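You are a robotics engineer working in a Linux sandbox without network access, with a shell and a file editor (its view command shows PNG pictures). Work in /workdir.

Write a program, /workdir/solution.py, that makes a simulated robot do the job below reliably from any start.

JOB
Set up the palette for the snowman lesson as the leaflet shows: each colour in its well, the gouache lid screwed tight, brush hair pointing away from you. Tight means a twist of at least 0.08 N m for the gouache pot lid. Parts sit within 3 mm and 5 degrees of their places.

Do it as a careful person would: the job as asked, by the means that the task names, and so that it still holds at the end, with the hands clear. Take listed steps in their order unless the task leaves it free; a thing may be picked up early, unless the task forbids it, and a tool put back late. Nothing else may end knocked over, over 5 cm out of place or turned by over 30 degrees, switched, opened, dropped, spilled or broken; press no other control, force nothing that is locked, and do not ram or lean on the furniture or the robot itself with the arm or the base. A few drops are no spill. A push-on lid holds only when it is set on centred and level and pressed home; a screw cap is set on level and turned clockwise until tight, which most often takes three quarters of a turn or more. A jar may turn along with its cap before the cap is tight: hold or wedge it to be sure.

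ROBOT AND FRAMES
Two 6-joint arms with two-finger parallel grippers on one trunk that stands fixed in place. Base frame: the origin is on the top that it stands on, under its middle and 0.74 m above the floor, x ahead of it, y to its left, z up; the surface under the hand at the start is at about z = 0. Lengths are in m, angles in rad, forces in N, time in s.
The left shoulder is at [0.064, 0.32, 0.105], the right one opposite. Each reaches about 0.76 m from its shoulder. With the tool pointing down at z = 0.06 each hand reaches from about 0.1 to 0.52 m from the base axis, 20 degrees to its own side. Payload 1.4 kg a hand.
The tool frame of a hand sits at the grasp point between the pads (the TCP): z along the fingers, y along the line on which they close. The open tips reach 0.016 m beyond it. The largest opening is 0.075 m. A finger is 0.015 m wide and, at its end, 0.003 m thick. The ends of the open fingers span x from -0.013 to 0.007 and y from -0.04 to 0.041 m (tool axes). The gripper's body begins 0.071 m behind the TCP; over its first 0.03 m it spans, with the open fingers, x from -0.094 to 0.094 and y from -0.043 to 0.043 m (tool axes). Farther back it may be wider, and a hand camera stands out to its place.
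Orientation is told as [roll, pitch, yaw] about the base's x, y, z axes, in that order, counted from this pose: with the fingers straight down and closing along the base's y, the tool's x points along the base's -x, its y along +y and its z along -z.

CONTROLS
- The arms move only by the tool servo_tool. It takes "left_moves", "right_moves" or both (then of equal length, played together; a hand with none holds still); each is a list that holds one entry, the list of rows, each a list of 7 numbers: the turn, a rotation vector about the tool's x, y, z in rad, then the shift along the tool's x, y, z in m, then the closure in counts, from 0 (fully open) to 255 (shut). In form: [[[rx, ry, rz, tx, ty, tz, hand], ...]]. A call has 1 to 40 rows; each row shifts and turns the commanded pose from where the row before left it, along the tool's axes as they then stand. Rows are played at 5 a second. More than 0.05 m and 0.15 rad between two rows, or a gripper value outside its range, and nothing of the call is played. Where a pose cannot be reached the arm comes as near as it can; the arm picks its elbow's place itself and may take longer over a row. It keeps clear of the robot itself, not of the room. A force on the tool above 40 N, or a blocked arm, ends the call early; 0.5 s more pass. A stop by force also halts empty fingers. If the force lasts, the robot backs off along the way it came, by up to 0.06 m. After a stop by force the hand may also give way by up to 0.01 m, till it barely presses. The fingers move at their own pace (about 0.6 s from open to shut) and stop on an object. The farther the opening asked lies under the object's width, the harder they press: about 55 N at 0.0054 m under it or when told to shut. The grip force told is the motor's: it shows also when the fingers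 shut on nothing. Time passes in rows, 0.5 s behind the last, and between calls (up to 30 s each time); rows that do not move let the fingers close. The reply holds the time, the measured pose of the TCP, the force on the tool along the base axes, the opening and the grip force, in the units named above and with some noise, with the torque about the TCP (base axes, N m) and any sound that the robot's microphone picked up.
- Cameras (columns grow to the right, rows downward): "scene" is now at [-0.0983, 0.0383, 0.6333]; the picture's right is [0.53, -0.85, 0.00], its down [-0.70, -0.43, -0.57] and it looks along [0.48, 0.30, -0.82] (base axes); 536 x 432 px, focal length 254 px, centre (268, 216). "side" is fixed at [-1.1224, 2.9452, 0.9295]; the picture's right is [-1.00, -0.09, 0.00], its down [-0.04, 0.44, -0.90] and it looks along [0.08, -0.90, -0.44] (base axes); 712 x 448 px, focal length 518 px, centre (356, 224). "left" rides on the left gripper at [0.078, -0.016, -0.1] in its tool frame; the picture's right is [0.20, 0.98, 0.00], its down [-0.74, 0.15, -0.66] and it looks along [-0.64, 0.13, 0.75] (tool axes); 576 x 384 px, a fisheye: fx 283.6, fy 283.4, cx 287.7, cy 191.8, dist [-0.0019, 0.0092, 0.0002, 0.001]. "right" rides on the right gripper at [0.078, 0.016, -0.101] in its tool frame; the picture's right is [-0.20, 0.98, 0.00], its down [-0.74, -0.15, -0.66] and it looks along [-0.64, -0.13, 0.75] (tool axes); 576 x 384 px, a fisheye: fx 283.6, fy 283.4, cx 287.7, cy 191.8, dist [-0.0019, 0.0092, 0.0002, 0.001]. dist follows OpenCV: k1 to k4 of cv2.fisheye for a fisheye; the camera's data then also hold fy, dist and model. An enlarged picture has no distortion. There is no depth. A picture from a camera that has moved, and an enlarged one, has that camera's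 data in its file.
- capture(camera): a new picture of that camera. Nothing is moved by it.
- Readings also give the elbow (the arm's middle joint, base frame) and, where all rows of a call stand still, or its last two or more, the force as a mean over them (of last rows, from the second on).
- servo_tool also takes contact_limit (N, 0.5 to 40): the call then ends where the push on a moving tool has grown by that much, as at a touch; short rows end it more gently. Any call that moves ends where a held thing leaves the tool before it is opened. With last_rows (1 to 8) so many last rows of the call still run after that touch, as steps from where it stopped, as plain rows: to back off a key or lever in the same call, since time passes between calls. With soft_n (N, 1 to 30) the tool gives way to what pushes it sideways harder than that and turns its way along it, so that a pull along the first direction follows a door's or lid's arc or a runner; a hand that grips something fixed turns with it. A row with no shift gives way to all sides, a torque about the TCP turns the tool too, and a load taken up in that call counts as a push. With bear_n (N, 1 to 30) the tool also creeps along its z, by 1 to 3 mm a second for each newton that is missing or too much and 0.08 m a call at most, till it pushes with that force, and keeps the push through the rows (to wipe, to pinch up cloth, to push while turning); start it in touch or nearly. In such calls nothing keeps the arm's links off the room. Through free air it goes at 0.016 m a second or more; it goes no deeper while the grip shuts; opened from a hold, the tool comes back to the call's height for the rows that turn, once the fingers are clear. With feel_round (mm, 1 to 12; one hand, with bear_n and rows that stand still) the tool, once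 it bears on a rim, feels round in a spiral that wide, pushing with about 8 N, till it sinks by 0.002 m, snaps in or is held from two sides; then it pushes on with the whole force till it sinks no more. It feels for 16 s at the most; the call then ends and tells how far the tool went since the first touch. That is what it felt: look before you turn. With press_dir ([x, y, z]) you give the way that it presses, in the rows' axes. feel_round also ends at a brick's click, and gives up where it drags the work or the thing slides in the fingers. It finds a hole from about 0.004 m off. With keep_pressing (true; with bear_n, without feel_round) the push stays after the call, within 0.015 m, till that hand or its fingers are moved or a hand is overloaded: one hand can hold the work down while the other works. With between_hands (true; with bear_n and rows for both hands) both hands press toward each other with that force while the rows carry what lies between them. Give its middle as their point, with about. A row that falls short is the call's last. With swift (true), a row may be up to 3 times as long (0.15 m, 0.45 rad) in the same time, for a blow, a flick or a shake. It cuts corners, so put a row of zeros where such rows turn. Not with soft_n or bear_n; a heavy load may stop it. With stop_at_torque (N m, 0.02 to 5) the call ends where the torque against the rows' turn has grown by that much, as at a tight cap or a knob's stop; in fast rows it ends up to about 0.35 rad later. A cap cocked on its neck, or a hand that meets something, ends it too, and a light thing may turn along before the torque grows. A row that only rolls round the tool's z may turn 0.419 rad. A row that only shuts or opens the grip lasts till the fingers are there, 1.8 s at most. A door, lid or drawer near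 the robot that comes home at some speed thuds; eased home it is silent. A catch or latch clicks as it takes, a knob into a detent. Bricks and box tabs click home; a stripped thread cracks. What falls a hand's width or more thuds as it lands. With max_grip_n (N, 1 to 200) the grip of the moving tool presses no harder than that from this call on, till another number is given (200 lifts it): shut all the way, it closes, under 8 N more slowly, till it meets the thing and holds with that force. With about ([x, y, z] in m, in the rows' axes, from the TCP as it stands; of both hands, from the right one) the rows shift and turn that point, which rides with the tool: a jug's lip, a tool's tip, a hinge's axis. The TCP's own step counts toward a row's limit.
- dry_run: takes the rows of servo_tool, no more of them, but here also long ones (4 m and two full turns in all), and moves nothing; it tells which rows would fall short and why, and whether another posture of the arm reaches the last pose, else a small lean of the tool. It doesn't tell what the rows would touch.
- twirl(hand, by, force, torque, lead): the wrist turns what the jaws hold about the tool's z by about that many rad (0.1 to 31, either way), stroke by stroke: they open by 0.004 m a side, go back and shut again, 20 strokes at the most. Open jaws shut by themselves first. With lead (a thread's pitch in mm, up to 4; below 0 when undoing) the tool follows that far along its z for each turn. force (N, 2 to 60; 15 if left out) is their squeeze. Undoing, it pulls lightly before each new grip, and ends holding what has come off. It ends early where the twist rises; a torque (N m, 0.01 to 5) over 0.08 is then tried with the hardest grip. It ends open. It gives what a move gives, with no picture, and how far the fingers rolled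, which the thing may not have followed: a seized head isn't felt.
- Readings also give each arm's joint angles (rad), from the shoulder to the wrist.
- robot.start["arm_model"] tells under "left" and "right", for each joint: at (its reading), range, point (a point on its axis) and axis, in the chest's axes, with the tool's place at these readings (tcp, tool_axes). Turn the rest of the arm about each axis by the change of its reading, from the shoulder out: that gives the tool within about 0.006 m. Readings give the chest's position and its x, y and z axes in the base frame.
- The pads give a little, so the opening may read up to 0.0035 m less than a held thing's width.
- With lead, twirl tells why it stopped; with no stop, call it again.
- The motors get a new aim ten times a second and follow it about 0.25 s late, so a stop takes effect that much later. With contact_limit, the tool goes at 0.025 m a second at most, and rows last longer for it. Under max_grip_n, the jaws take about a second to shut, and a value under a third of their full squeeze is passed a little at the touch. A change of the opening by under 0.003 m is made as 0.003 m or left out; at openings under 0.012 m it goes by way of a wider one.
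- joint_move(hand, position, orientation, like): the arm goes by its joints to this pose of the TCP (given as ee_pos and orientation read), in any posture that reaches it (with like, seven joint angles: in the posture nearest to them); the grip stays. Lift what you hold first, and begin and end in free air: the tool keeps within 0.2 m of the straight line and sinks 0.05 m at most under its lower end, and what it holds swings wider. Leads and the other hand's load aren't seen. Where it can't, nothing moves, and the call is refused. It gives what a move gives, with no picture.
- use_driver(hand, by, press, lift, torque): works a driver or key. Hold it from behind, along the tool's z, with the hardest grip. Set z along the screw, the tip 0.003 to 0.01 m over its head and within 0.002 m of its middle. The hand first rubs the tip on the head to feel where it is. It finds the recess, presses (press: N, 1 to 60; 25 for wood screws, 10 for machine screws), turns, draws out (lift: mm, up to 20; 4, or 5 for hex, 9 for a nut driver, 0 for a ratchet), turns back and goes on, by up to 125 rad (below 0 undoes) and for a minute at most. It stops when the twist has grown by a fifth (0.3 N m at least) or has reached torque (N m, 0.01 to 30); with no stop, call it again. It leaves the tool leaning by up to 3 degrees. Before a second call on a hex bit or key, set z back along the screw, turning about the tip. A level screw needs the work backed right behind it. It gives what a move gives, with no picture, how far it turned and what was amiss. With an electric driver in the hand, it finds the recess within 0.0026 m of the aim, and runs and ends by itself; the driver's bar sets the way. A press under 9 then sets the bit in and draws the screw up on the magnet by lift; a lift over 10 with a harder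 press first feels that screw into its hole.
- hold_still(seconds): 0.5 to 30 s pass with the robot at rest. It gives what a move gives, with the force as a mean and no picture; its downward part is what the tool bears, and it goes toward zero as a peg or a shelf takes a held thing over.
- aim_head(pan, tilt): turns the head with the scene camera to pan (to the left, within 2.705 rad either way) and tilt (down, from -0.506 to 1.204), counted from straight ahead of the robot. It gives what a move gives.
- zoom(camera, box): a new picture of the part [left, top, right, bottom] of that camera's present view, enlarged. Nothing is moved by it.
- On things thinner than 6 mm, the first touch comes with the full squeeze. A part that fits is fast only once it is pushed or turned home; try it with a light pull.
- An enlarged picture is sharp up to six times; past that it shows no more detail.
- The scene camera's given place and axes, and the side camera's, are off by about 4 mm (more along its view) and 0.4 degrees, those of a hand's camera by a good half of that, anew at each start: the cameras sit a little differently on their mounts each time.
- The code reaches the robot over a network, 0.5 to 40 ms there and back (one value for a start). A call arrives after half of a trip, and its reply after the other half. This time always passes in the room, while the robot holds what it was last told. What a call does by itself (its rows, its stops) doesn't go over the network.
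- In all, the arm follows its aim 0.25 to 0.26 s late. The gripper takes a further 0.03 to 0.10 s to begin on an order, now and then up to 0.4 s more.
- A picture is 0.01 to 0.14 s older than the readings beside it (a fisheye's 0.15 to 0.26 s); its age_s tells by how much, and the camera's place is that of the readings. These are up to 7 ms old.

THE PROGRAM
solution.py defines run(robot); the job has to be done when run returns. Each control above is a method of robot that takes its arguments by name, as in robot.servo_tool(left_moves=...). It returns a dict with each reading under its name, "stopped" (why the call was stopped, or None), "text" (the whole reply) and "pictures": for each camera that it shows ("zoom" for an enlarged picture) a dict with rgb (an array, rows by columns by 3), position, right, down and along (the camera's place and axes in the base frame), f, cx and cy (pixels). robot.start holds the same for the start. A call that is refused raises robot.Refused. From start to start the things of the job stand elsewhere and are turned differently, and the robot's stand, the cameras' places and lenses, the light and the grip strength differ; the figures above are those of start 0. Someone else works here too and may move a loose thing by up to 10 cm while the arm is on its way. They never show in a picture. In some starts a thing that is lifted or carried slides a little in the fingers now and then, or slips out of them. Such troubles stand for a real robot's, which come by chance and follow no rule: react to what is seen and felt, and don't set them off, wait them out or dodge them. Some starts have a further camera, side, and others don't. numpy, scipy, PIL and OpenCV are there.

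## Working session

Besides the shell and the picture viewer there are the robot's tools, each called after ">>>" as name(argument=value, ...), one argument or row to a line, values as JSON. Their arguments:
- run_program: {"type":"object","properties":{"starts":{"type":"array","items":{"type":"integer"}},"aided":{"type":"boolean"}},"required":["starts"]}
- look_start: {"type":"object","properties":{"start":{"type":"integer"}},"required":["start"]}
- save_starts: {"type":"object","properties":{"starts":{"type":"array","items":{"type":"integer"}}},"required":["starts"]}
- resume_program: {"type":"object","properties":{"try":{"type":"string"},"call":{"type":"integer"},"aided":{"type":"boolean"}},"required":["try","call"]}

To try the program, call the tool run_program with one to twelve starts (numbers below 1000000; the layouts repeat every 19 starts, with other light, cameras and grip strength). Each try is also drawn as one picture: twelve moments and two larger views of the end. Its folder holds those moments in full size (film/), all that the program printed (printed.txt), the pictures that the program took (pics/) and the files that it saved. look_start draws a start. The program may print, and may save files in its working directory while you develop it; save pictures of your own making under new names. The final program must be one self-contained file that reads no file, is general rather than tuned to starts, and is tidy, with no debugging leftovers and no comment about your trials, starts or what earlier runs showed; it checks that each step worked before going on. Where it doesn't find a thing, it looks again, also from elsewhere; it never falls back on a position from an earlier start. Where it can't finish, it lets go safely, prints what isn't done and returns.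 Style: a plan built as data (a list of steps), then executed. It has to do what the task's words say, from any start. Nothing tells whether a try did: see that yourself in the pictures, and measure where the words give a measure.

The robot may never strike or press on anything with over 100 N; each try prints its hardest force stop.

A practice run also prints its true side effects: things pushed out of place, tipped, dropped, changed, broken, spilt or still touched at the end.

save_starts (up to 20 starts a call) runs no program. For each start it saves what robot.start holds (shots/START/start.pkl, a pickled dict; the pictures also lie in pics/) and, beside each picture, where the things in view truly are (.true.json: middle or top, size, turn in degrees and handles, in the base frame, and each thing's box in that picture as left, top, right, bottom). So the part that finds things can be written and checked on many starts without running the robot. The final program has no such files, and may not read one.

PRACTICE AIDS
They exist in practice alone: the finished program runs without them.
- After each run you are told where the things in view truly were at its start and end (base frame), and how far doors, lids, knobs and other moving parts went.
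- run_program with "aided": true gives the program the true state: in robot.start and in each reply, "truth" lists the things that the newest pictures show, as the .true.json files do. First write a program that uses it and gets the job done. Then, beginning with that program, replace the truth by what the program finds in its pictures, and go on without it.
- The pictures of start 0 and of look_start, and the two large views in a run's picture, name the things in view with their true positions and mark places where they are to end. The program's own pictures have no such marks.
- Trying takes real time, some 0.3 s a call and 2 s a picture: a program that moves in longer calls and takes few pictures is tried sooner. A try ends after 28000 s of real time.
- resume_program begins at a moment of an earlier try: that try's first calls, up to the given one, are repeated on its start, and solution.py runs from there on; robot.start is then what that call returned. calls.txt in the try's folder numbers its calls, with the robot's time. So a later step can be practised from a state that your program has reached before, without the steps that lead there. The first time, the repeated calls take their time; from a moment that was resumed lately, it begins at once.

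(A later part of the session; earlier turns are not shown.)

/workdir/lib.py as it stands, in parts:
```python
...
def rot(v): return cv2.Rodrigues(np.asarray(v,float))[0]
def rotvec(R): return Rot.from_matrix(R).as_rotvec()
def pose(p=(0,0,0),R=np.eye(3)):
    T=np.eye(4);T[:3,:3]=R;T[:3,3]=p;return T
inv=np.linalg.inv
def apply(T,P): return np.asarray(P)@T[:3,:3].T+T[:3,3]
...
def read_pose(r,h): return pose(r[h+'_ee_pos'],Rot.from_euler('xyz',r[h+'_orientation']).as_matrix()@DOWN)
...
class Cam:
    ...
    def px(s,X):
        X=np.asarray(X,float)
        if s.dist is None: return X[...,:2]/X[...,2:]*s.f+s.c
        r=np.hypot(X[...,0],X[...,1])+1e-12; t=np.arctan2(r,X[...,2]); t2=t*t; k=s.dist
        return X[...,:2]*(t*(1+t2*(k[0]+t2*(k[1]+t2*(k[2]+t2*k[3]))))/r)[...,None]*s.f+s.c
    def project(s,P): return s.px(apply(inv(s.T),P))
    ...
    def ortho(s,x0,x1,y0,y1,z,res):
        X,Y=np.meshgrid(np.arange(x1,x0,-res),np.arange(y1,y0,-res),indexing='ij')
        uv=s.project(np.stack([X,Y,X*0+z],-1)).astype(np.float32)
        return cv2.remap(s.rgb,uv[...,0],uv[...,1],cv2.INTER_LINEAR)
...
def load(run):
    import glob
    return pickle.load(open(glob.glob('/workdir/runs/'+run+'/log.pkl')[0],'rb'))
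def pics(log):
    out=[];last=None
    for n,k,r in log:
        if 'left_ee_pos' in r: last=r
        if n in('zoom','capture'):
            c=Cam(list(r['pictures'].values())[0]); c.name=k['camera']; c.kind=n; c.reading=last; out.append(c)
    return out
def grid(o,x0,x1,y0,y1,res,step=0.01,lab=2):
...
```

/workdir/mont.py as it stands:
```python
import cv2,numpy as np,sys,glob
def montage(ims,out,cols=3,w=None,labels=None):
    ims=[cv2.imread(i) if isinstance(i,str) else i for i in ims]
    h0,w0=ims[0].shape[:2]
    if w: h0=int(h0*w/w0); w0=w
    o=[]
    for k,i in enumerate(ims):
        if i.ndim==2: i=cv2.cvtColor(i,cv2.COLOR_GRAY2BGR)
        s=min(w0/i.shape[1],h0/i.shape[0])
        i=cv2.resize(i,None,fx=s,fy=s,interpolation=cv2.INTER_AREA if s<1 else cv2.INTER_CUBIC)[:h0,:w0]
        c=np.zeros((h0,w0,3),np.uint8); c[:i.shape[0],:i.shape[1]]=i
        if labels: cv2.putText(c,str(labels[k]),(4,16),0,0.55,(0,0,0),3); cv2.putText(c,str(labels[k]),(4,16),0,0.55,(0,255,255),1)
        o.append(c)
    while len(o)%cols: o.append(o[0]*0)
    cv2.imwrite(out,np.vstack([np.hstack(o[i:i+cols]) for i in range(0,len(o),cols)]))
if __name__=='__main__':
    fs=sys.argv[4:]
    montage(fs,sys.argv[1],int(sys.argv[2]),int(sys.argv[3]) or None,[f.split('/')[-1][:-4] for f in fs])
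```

View /workdir/v/a.png

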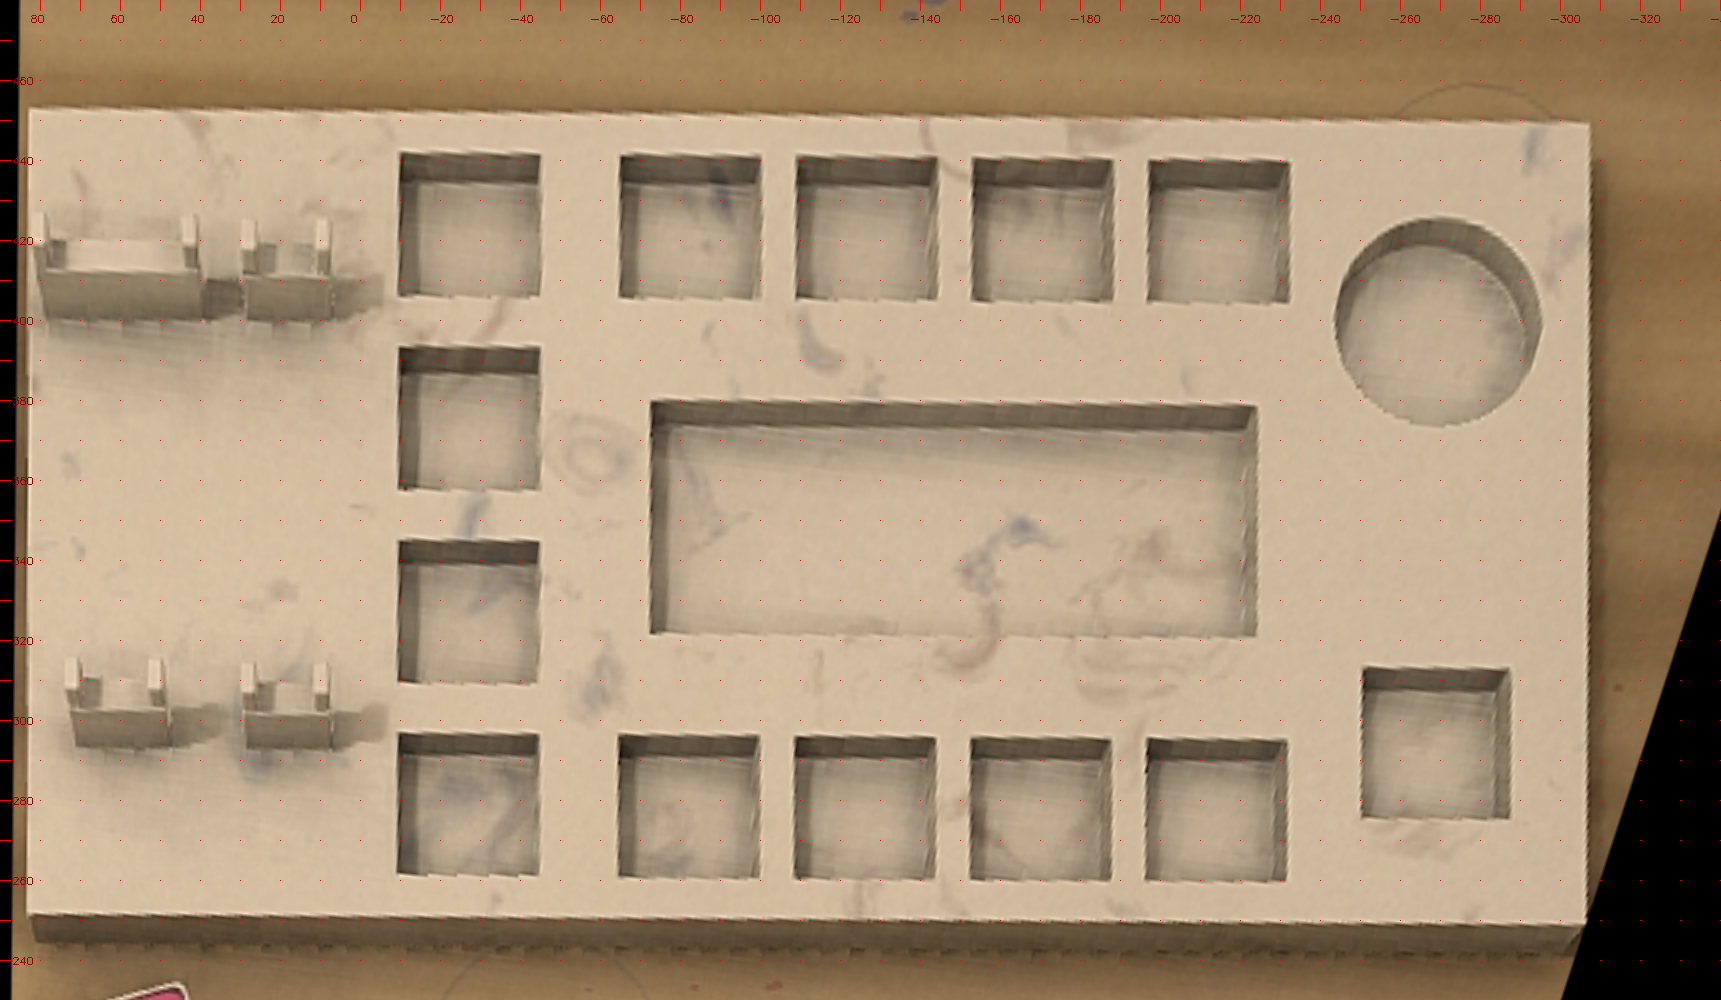

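```bash
cd /workdir; cat > fit.py <<'E'
from lib import *
def twist(x): return pose(x[:3],rot(x[3:]))
def untwist(T): return np.r_[T[:3,3],rotvec(T[:3,:3])]
def seg(a,b,out,step,trim=0.001):
    a,b=np.array(a,float),np.array(b,float); L=np.linalg.norm(b-a); n=max(2,int(L/step))
    t=trim/L+(1-2*trim/L)*(np.arange(n)+.5)/n
    return np.stack([a+t[:,None]*(b-a),np.tile((b-a)/L,(n,1)),np.tile(out,(n,1))],1)
def rect(cx,cy,z,hx,hy,sign,step,trim=0.001):
    return np.concatenate([seg([cx+s*hx,cy-hy,z],[cx+s*hx,cy+hy,z],[s*sign,0,0],step,trim) for s in(1,-1)]+[seg([cx-hx,cy+s*hy,z],[cx+hx,cy+s*hy,z],[0,s*sign,0],step,trim) for s in(1,-1)])
def ring(cx,cy,z,r,sign,n):
    a=np.arange(n)*2*np.pi/n; e=np.c_[np.cos(a),np.sin(a),0*a]
    return np.stack([e*r+[cx,cy,z],np.c_[-e[:,1],e[:,0],0*a],e*sign],1)
def sample(img,uv):
    sh=uv.shape[:-1]; uv=uv.reshape(-1,uv.shape[-2],2).astype(np.float32)
    return cv2.remap(img,uv[...,0],uv[...,1],cv2.INTER_LINEAR,borderMode=cv2.BORDER_REPLICATE).reshape(sh+img.shape[2:])
def frame(cam,T,E):
    X=apply(T,E[:,0]); uv=cam.px(X)
    t=cam.px(X+1e-4*E[:,1]@T[:3,:3].T)-uv; o=cam.px(X+1e-4*E[:,2]@T[:3,:3].T)-uv
    t/=np.linalg.norm(t,axis=1)[:,None]+1e-12; n=np.c_[-t[:,1],t[:,0]]; n*=np.sign((n*o).sum(1))[:,None]
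    H,W=cam.rgb.shape[:2]
    ok=(X[:,2]>0.02)&(uv[:,0]>4)&(uv[:,0]<W-5)&(uv[:,1]>4)&(uv[:,1]<H-5)
    return uv,t,n,ok
def measure(cam,img,T,E,R):
    uv,t,n,ok=frame(cam,T,E)
    s=np.arange(-R-1.5,R+1.51,0.5)
    pr=sum(sample(img,uv[:,None]+s[:,None]*n[:,None]+k*t[:,None]) for k in(-1.5,0,1.5))/3
    g=(pr[:,:-4]-pr[:,4:]); s=s[2:-2]
    if g.ndim==3: g=np.linalg.norm(g,axis=2)
    pk=(g[:,1:-1]>=g[:,:-2])&(g[:,1:-1]>g[:,2:])&(g[:,1:-1]>0.025)
    sc=np.where(pk,np.minimum(g[:,1:-1],0.2)*np.exp(-0.5*(s[1:-1]/(0.6*R))**2),0)
    j=sc.argmax(1)+1; i=np.arange(len(j)); a,b,c=g[i,j-1],g[i,j],g[i,j+1]
    d=s[j]+0.25*(a-c)/np.minimum(a-2*b+c,-1e-9)
    return uv,n,d,np.where(sc.max(1)>0,b,0)*ok,ok
def refine(cam,img,T,E,T0,sig,Rs=(8,6,4,3,2,2),c=0.08):
    for R in Rs:
        uv,n,d,g,ok=measure(cam,img,T,E,R); w0=np.minimum(g/c,1); tgt=uv+n*np.where(g>0,d,0)[:,None]
        for it in range(3):
            f=lambda U:((cam.px(apply(U,E[:,0]))-tgt)*n).sum(1)
            r=f(T); Jm=np.stack([(f(T@twist(e*1e-5))-r)/1e-5 for e in np.eye(6)],1)
            k=max(0.3*R/(it+1),0.4); w=w0/(1+(r/k)**2)**2/k**2/4
            A=Jm.T@(Jm*w[:,None])+np.diag(1/sig**2)
            T=T@twist(-np.linalg.solve(A,Jm.T@(w*r)+untwist(inv(T0)@T)/sig**2))
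    good=(np.abs(f(T))<0.8)&(g>0.03)
    return T,good,ok,np.linalg.inv(A)
def draw(cam,T,E,good=None,im=None,k=2):
    if im is None: im=cv2.resize(cam.rgb[:,:,::-1],None,fx=k,fy=k,interpolation=cv2.INTER_CUBIC)
    uv,t,n,ok=frame(cam,T,E)
    for i in np.flatnonzero(ok): cv2.circle(im,tuple(np.round(((uv[i]+.5)*k-.5)*16).astype(int)),14,(0,0,255) if good is not None and not good[i] else (0,255,0),-1,cv2.LINE_AA,4)
    return im
def lum(cam): return cv2.GaussianBlur(np.log(cam.rgb.astype(np.float32).mean(2)+10),(0,0),0.7)
def palette_parts():
    W=[(x,0.085,.0178,.0178) for x in(.072,.024,-.024,-.072)]+[(x,y,.0178,.0178) for x in(.072,-.072) for y in(.03,-.014,-.058,-.102)]+[(0,-.036,.0288,.0758),(-.055,-.157,.0188,.0188)]
    return [rect(0,0,0,.1,.195,1,0.006)]+[rect(x,y,0,a,b,-1,0.005) for x,y,a,b in W]+[ring(.05,-.157,0,.0258,-1,24)]
E
cat > t1.py <<'E'
from fit import *
from mont import montage
parts=palette_parts(); E=np.concatenate(parts)
rng=np.random.default_rng(0)
def locate(cam,Tw,piv):
    img=lum(cam); best=None
    for k in range(40):
        x=rng.normal(size=6)*[.004,.004,.004,.04,.04,.04]*(k>0)
        T=inv(cam.T)@pose(piv)@twist(x)@pose(-piv)@Tw
        T,good,ok,C=refine(cam,img,T,E,T,np.array([.02]*3+[.1]*3),Rs=(14,10,8,6,4,3,2,2))
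        if best is None or good.sum()>best[1].sum(): best=(T,good,ok,C)
    return best
out=[];ims=[]
for run,Tw in(('005*',pose([.35,-.112,.025])),('003*',pose([.35,.288,.025]))):
    P=pics(load(run))
    for i,c in enumerate(P):
        if run=='005*' and not(1<=i<=4 or 8<=i<=19): continue
        if run=='003*' and i>9: continue
        tcp=read_pose(c.reading,c.name) if c.name!='scene' else pose([.35,-.1,0])
        T,good,ok,C=locate(c,Tw,tcp[:3,3])
        Er=Tw@inv(T)@inv(c.T)
        print(run,i,c.name,c.kind,good.sum(),ok.sum(),'tcp',tcp[:3,3].round(2),'dp',((apply(Er,tcp[:3,3])-tcp[:3,3])*1e3).round(1),'rot',np.degrees(rotvec(Er[:3,:3])).round(2),'tool',np.degrees(tcp[:3,:3].T@rotvec(Er[:3,:3])).round(1))
        out.append((c,T,good))
        if i in(1,10,13,16): ims.append(draw(c,T,E,good))
pickle.dump(out,open('v/fits.pkl','wb'))
montage(ims[:4],'v/a.png',2,800)
E
time python3 t1.py
```

```text
005* 1 scene zoom 634 639 tcp [ 0.35 -0.1   0.  ] dp [ 0.1 -0.1 -1.2] rot [-0.44  0.26  0.14] tool [-0.4  0.3  0.1]
005* 2 scene zoom 354 363 tcp [ 0.35 -0.1   0.  ] dp [ 0.6  0.2 -1.6] rot [-0.48  0.2   0.14] tool [-0.5  0.2  0.1]
005* 3 scene zoom 478 496 tcp [ 0.35 -0.1   0.  ] dp [ 0.1  0.1 -1.2] rot [-0.43  0.23  0.13] tool [-0.4  0.2  0.1]
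005* 4 scene zoom 362 367 tcp [ 0.35 -0.1   0.  ] dp [ 0.1  0.2 -0.8] rot [-0.42  0.32  0.12] tool [-0.4  0.3  0.1]
005* 8 right capture 508 548 tcp [ 0.35 -0.13  0.14] dp [-2.1  5.8  3. ] rot [ 1.11 -1.83 -5.02] tool [-1.1 -1.9  5. ]
005* 9 right zoom 608 652 tcp [ 0.35 -0.13  0.14] dp [-1.9  5.7  3.1] rot [ 1.12 -1.61 -5.06] tool [-1.1 -1.6  5.1]
005* 10 right capture 521 640 tcp [ 0.33 -0.02  0.1 ] dp [-3.   6.8  2.5] rot [ 1.47 -1.28 -5.  ] tool [-1.5 -1.3  5. ]
005* 11 right zoom 327 429 tcp [ 0.33 -0.02  0.1 ] dp [-3.2  6.8  2.4] rot [ 1.35 -1.21 -5.05] tool [-1.4 -1.2  5. ]
005* 12 right capture 227 313 tcp [ 0.42 -0.06  0.08] dp [-5.8  4.9  2.4] rot [ 1.04 -1.95 -4.99] tool [ 2. -1.  5.]
005* 13 right zoom 70 100 tcp [ 0.42 -0.06  0.08] dp [-5.4  3.9  3.1] rot [ 0.85 -1.65 -5.13] tool [ 1.7 -0.8  5.1]
005* 14 right capture 284 322 tcp [ 0.3  -0.02  0.08] dp [-6.3  4.9  1.6] rot [ 1.23 -1.02 -5.12] tool [ 1.  -1.2  5.1]
005* 15 right zoom 80 109 tcp [ 0.3  -0.02  0.08] dp [-6.5  4.5  1.1] rot [ 1.38 -1.19 -5.13] tool [ 1.2 -1.4  5.1]
005* 16 right capture 399 522 tcp [ 0.42 -0.2   0.1 ] dp [-3.2  2.8  3. ] rot [ 0.78 -1.93 -5.3 ] tool [ 1.2 -1.7  5.3]
005* 17 right zoom 387 531 tcp [ 0.42 -0.2   0.1 ] dp [-2.9  2.5  2.8] rot [ 0.79 -1.76 -5.2 ] tool [ 1.1 -1.6  5.2]
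005* 18 right capture 219 257 tcp [ 0.35 -0.25  0.1 ] dp [1.7 0.4 4.6] rot [ 0.62 -2.68 -4.89] tool [-2.7  0.6  4.9]
005* 19 right zoom 266 305 tcp [ 0.35 -0.25  0.1 ] dp [1.7 0.5 4.5] rot [ 0.72 -2.63 -4.98] tool [-2.6  0.7  5. ]
003* 0 left capture 613 666 tcp [0.28 0.35 0.18] dp [-1.3 -0.8  2.1] rot [-3.33 -0.22  1.8 ] tool [ 3.3 -0.2 -1.8]
003* 1 left capture 567 666 tcp [0.27 0.35 0.1 ] dp [-1.7 -0.3  2. ] rot [-3.3  -0.17  1.96] tool [ 3.3 -0.2 -2. ]
003* 2 left capture 366 505 tcp [0.27 0.45 0.06] dp [ 0.2 -1.7  0.6] rot [-3.7  -1.4   1.89] tool [ 3.7 -1.4 -1.9]
003* 3 left capture 102 122 tcp [0.27 0.45 0.06] dp [ 6.1 -3.4  3.1] rot [-3.74 -2.02  1.74] tool [ 2.   3.7 -1.7]
003* 4 left capture 357 427 tcp [0.28 0.3  0.06] dp [ 1.9 -2.9  4.5] rot [-3.5  -0.17  1.78] tool [ 0.2  3.5 -1.8]
003* 5 left capture 379 423 tcp [0.27 0.3  0.13] dp [ 1.8 -1.7  4.3] rot [-3.42 -0.12  1.99] tool [ 0.1  3.4 -2. ]
003* 6 left capture 518 588 tcp [0.28 0.3  0.13] dp [-2.6  3.7 -0.6] rot [-2.39  0.9   2.07] tool [ 0.9 -2.4 -2.1]
003* 7 left capture 364 478 tcp [0.22 0.25 0.06] dp [-4.1  5.9 -0.8] rot [-1.54  1.82  1.94] tool [ 1.8 -1.5 -1.9]
003* 8 left capture 300 666 tcp [0.23 0.2  0.06] dp [-5.   3.7  1.8] rot [-1.71  1.31  1.55] tool [ 1.7  1.3 -1.5]
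003* 9 left capture 414 633 tcp [0.28 0.05 0.08] dp [-4.   6.6 -0.2] rot [-0.31  2.07  1.89] tool [ 0.3  2.1 -1.9]
real	0m34.029s
user	0m33.910s
sys	0m0.171s
```

View /workdir/v/a.png

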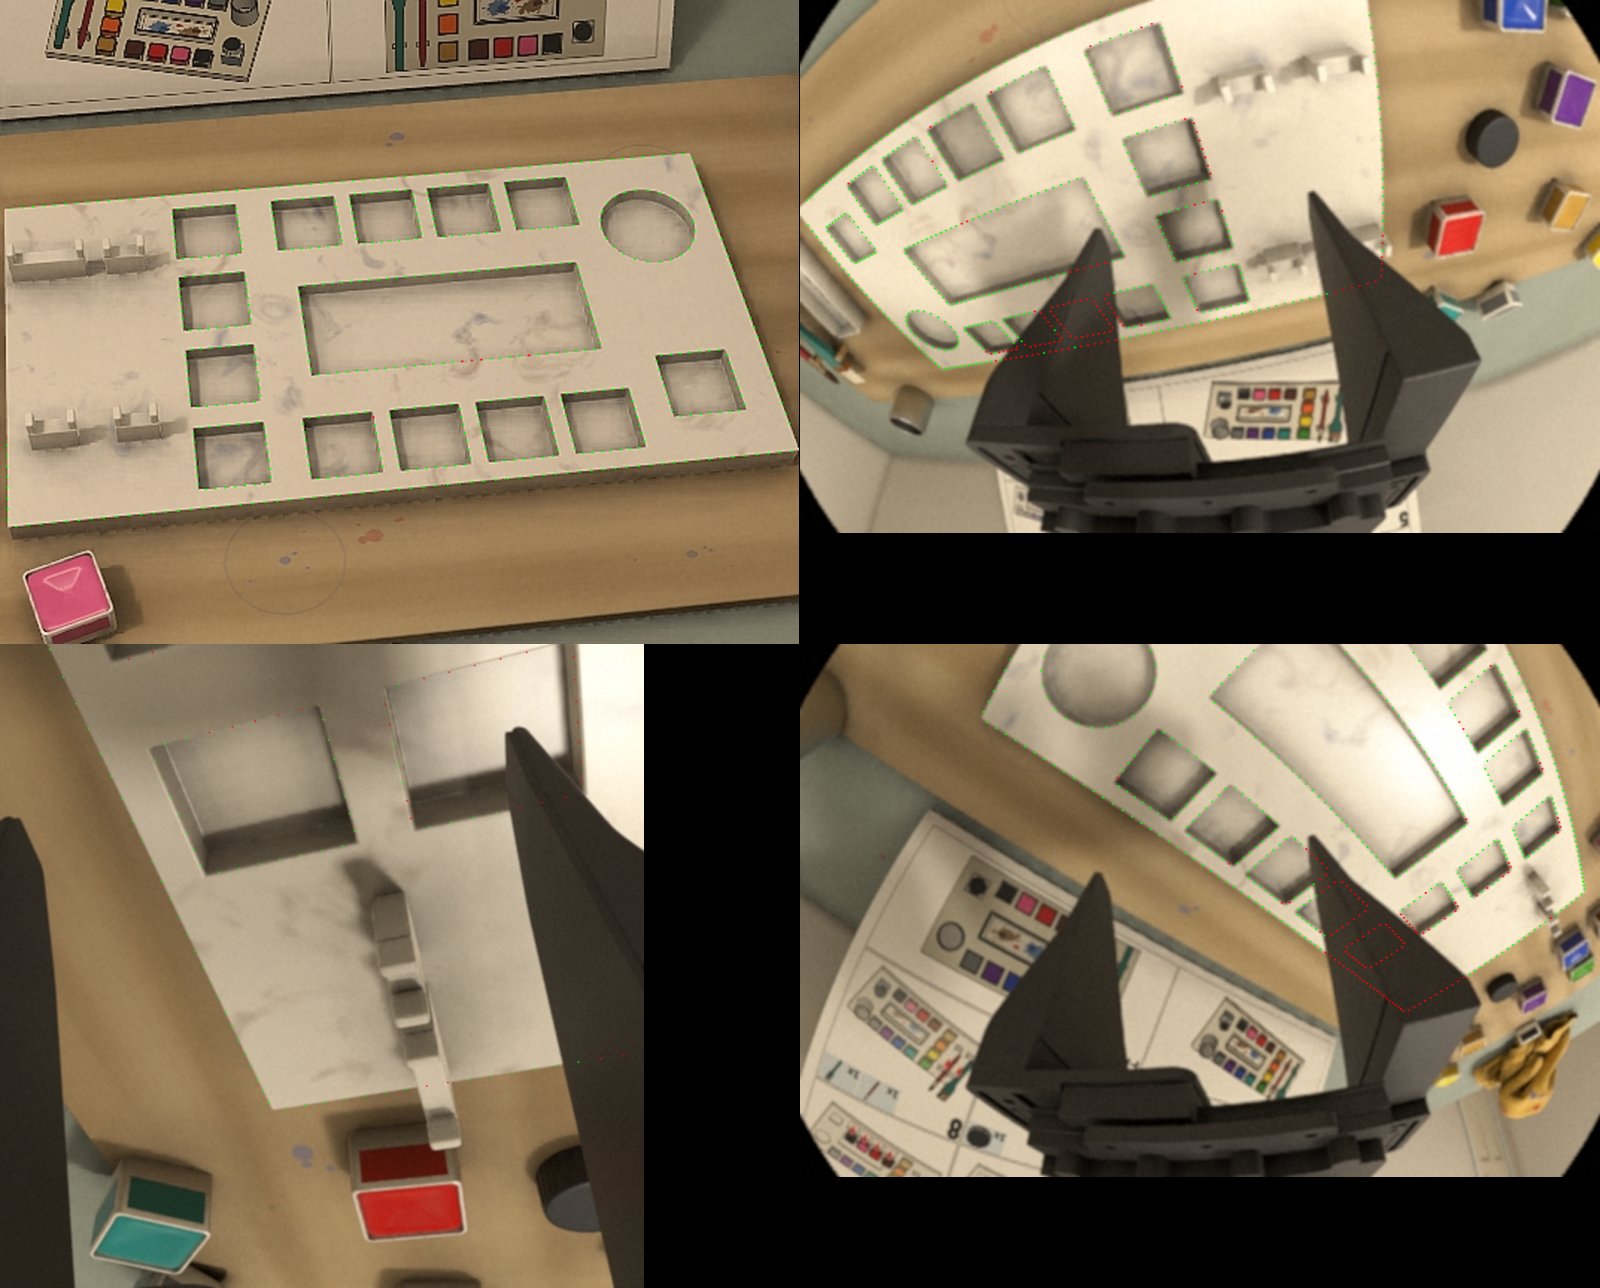

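```bash
cd /workdir; cat > t2.py <<'E'
from fit import *
from scipy.optimize import least_squares
out=pickle.load(open('v/fits.pkl','rb'))
parts=palette_parts(); E=np.concatenate(parts)
idx=np.concatenate([[i]*len(p) for i,p in enumerate(parts)])
# per-part residuals in mm (plane), per camera type
for kind in('scene','hand'):
    rows=[]
    for c,T,good in out:
        if (c.name=='scene')!=(kind=='scene') or good.sum()<250: continue
        uv,n,d,g,ok=measure(c,lum(c),T,E,2)
        c2=Cam.__new__(Cam); c2.__dict__.update(c.__dict__); c2.T=inv(T)
        X=c2.hit(uv+n*d[:,None],0); e=((X-E[:,0])*E[:,2]).sum(1)*1e3
        rows.append(np.where((g>0.03)&(abs(d)<1.5),e,np.nan))
    e=np.nanmedian(rows,0)
    print(kind)
    for i in range(len(parts)):
        m=(idx==i)&np.isfinite(e); sg=1 if i==0 else -1
        if i<15: A=np.c_[E[m,2,:2],abs(E[m,2,:2])*sg]
        else: A=np.c_[E[m,2,:2],np.full(m.sum(),sg)]
        print(i,np.linalg.lstsq(A,e[m],rcond=None)[0].round(2),end=' ')
    print()
for run,Tw,h in(('005*',pose([.35,-.112,.025]),'right'),('003*',pose([.35,.288,.025]),'left')):
    st=pickle.load(open('shots/%d/start.pkl'%(2 if h=='right' else 0),'rb')); k=Kin(st,h)
    D=[(k.ik(read_pose(c.reading,h),None),inv(read_pose(c.reading,h))@c.T,inv(T)) for c,T,g in out if c.name==h and c.kind=='capture' and g.sum()>150]
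    def res(x):
        r=[]
        for q,Tc,M in D:
            X=Tc@twist(x[6:12]); d=untwist(inv(k.fk(q+x[:6]))@Tw@twist(x[12:18])@M@inv(X)); r+=[*d[:3]/0.0005,*d[3:]/0.003]
        return np.r_[r,x[:6]/0.05,x[6:9]/0.002,x[9:12]/0.004,x[12:15]/0.004,x[15:18]/0.002]
    s=least_squares(res,np.zeros(18)); x=s.x
    print(h,'joint',np.degrees(x[:6]).round(2),'he',(x[6:9]*1e3).round(1),np.degrees(x[9:12]).round(2),'pal',(x[12:15]*1e3).round(1),np.degrees(x[15:]).round(2))
    print((s.fun[:6*len(D)].reshape(-1,6)*[.5,.5,.5,.17,.17,.17]).round(2))
E
python3 t2.py 2>&1 | grep -v Warn
```

```text
scene
0 [ 0.06  0.01 -0.04 -0.01] 1 [-0.01  0.12 -0.02 -0.13] 2 [-0.05  0.12 -0.01 -0.15] 3 [-0.08  0.11 -0.03 -0.14] 4 [ 0.06  0.06 -0.19 -0.08] 5 [ 0.    0.   -0.05 -0.08] 6 [ 0.01 -0.02 -0.03 -0.08] 7 [ 0.02 -0.01 -0.07 -0.08] 8 [-0.03 -0.03 -0.06 -0.08] 9 [-0.08  0.02 -0.06 -0.06] 10 [-0.07  0.   -0.05 -0.07] 11 [-0.1   0.01 -0.04 -0.09] 12 [-0.06 -0.02 -0.01 -0.05] 13 [-0.11 -0.01  0.21  0.15] 14 [-0.07 -0.02 -0.04 -0.04] 15 [-0.05 -0.03  0.1 ] 
hand
0 [ 0.06 -0.13  0.1   0.24] 1 [-0.33 -0.21 -0.48 -0.37] 2 [-0.13 -0.22 -0.38 -0.36] 3 [-0.02 -0.2  -0.27 -0.36] 4 [ 0.24 -0.11 -0.3  -0.22] 5 [-0.26 -0.04 -0.48 -0.37] 6 [-0.25  0.02 -0.38 -0.32] 7 [-0.18  0.01 -0.45 -0.19] 8 [-0.18 -0.03 -0.42 -0.35] 9 [ 0.13 -0.05 -0.13 -0.18] 10 [ 0.13 -0.01 -0.13 -0.17] 11 [ 0.12  0.15 -0.14 -0.2 ] 12 [ 0.15  0.16 -0.24 -0.26] 13 [-0.1   0.04 -0.03 -0.13] 14 [ 0.19  0.25 -0.24 -0.36] 15 [-0.13  0.19 -0.3 ] 
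right joint [ 0.07 -0.31  0.08 -2.   -0.22  5.05] he [-1.4  1.  -0.3] [ 0.32 -0.06  0.04] pal [ 8.1  1.8 -1.7] [0.2  0.18 0.01]
[[-0.16  0.25 -0.51  0.05 -0.15 -0.03]
 [-0.46 -0.31 -0.02  0.09  0.02 -0.05]
 [-0.65  0.98  0.66  0.29  0.06 -0.07]
 [ 0.49 -0.39  0.33 -0.15  0.22  0.07]
 [ 0.39 -0.37 -0.05 -0.09 -0.12  0.25]
 [ 0.37 -0.24 -0.46 -0.22  0.16 -0.15]]
left joint [-0.86  0.45  0.78  0.18 -3.17  0.99] he [ 0.8 -1.1 -2. ] [-0.05  0.05  0.01] pal [-5.  -6.8 -6. ] [-0.25  0.85  0.03]
[[ 0.1  -0.41 -0.33  0.25 -0.16  0.08]
 [ 0.01  0.07 -0.35  0.21 -0.13 -0.09]
 [-0.04 -0.66  0.4   0.53 -0.16 -0.02]
 [ 0.65 -0.29 -0.4   0.13  0.37  0.08]
 [-0.46  0.15 -0.43  0.12  0.3  -0.12]
 [ 0.13 -0.18 -0.54 -0.26  0.21 -0.2 ]
 [-0.15  0.11 -0.34 -0.12  0.27 -0.06]
 [-0.04  0.78  0.26 -0.21 -0.47  0.34]
 [-0.08  0.49  1.65 -0.67 -0.28 -0.03]]
```

```bash
cd /workdir
cat > t3.py <<'E'
from fit import *
from mont import montage
res=0.0002; ims=[]
for h,y in(('left',.0375),('right',-.0375)):
    acc=[]
    for s in range(19):
        st=pickle.load(open(f'shots/{s}/start.pkl','rb')); c=Cam(st['pictures'][h]); c.T=inv(read_pose(st,h))@c.T
        Z,X=np.meshgrid(np.arange(-.08,.025,res),np.arange(-.1,.03,res),indexing='ij')
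        acc.append(sample(c.rgb,c.project(np.stack([X,X*0+y,Z],-1))))
    o=np.clip(np.median(acc,0)*2.2,0,255).astype(np.uint8)[:,:,::-1].copy()
    for x in range(-100,30,10):
        for z in range(-80,25,10): cv2.circle(o,(int((x+100)*5),int((z+80)*5)),2 if x or z else 5,(0,0,255),-1)
    ims.append(o)
st=pickle.load(open(f'shots/3/start.pkl','rb'))
for h in('left','right'):
    acc=[pickle.load(open(f'shots/{s}/start.pkl','rb'))['pictures'][h]['rgb'] for s in range(19)]
    ims.append(np.clip(np.median(acc,0)*1.5,0,255).astype(np.uint8)[:,:,::-1].copy())
montage(ims,'v/a.png',2)
E
python3 t3.py
```

```text
(no output)
```

View /workdir/v/a.png

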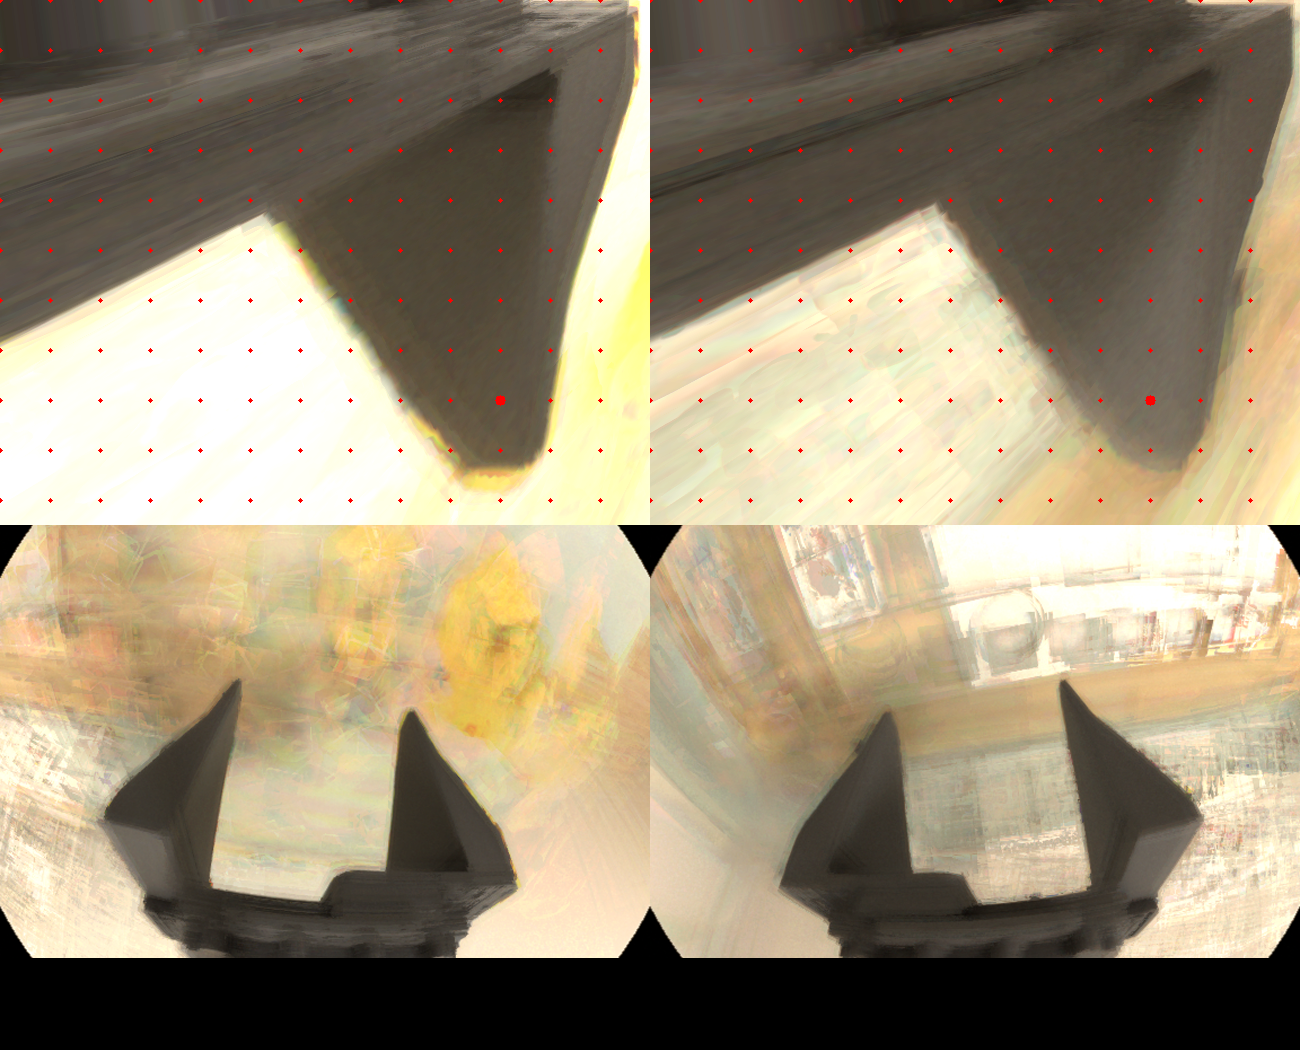

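```bash
cd /workdir; cat > t4.py <<'E'
from fit import *
from mont import montage
out=pickle.load(open('v/fits.pkl','rb'))
P=pics(load('005*'))
c,T,g=out[0]; Tw=pose([.35,-.112,.025]); Er=Tw@inv(T)@inv(c.T)
c=P[5]; c.T=Er@c.T
a=(0.235,0.46,-0.57,-0.34); r=0.00025
o1=grid(c.ortho(*a,0.033,r),*a,r)
c=pics(load('004_start0'))[6]
# leaflet top view, rectified by its four corners
g=cv2.resize(c.rgb[:,:,::-1],None,fx=2,fy=2,interpolation=cv2.INTER_CUBIC)
cv2.imwrite('v/a.png',np.hstack([o1[:864],g]))
E
python3 t4.py
```

```text
(no output)
```

View /workdir/v/a.png

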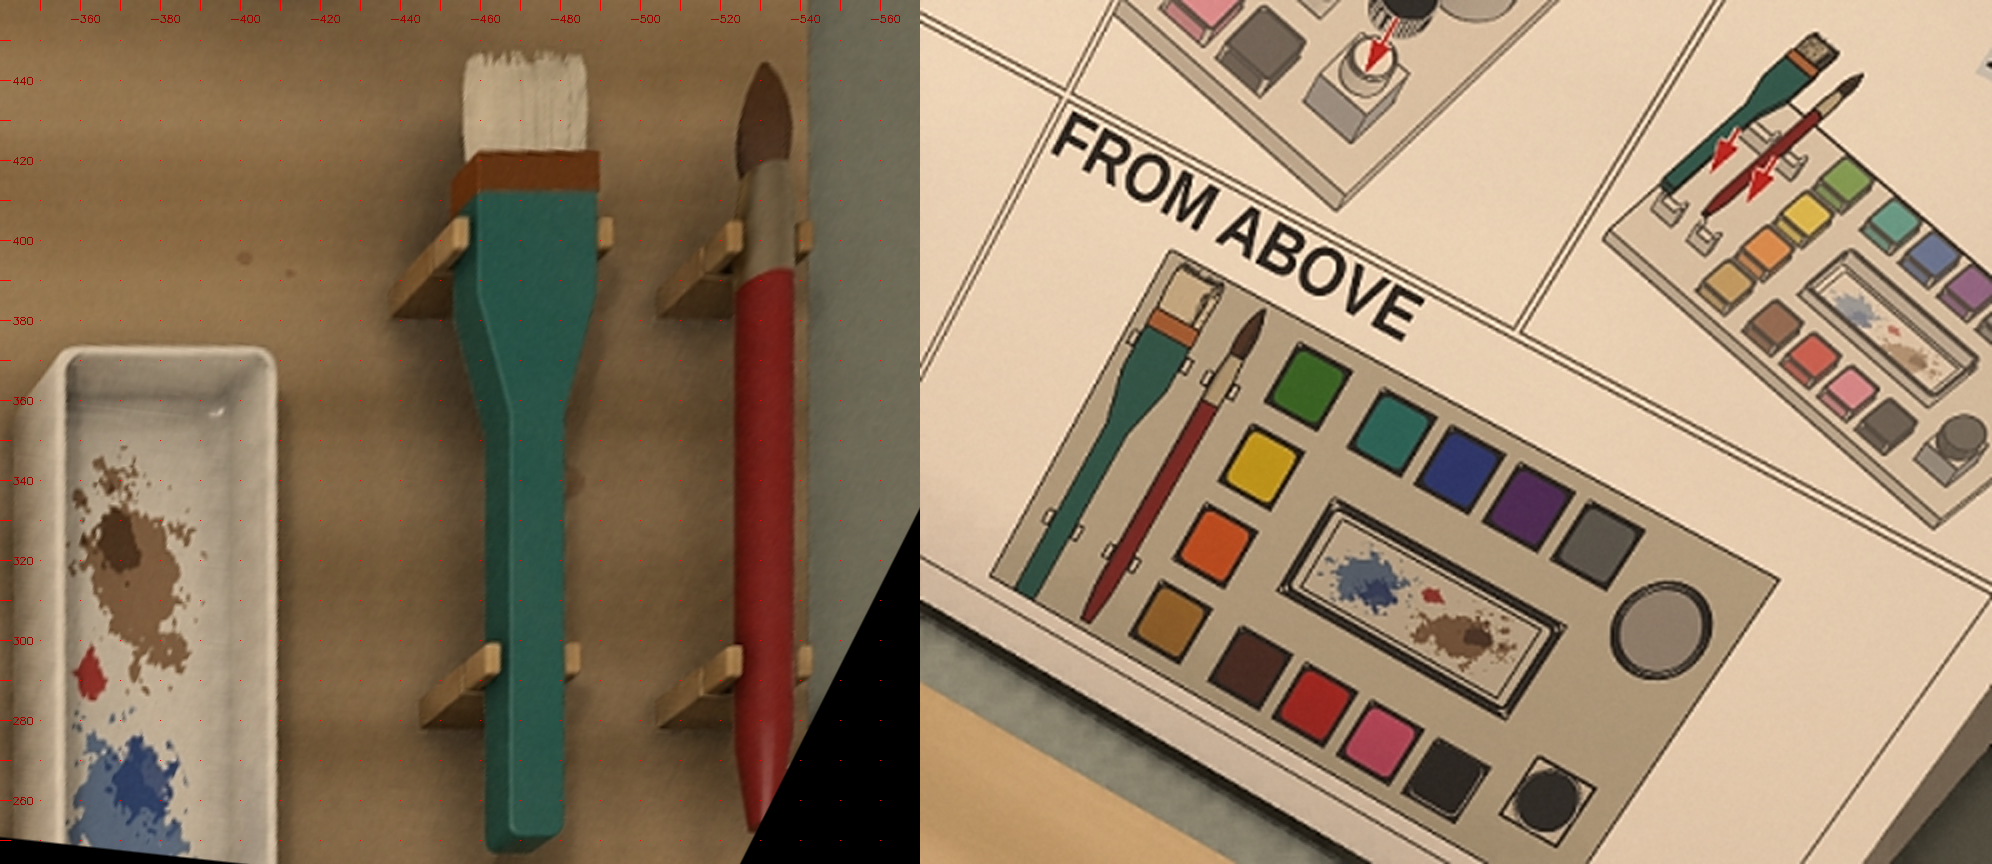

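```bash
cd /workdir; cat > t5.py <<'E'
from fit import *
c=pics(load('004_start0'))[6]
im=c.rgb
pts={(.072,.085):(1308,386),(.024,.085):(1262,466),(-.024,.085):(1216,546),(-.072,.085):(1171,621),(.072,.03):(1393,431),(.072,-.014):(1460,468),(.072,-.058):(1529,506),(.072,-.102):(1599,546),(-.072,.03):(1249,668),(-.072,-.014):(1313,705),(-.072,-.058):(1379,741),(-.072,-.102):(1446,779)}
src=[];dst=[]
for k,(u,v) in pts.items():
    u=int((u-920)/2);v=v//2
    d=np.linalg.norm(cv2.GaussianBlur(im,(0,0),.6).astype(float)-im[v-3:v+4,u-3:u+4].mean((0,1)),axis=2)<22
    n,l,st,ce=cv2.connectedComponentsWithStats(d.astype(np.uint8),connectivity=4)
    if k==(-.072,-.102): continue
    src.append(k);dst.append(ce[l[v,u]])
H,_=cv2.findHomography(np.array(src),np.array(dst))
print((cv2.perspectiveTransform(np.array(src)[None],H)[0]-dst).std(0))
a=(-.11,.11,-.2,.21);r=.00025
X,Y=np.meshgrid(np.arange(a[1],a[0],-r),np.arange(a[3],a[2],-r),indexing='ij')
uv=cv2.perspectiveTransform(np.stack([X,Y],-1),H)
o=grid(cv2.remap(im,uv[...,0].astype('f4'),uv[...,1].astype('f4'),cv2.INTER_CUBIC),*a,r)
cv2.imwrite('v/a.png',o)
E
python3 t5.py
```

```text
[0.03009634 0.03556648]
```

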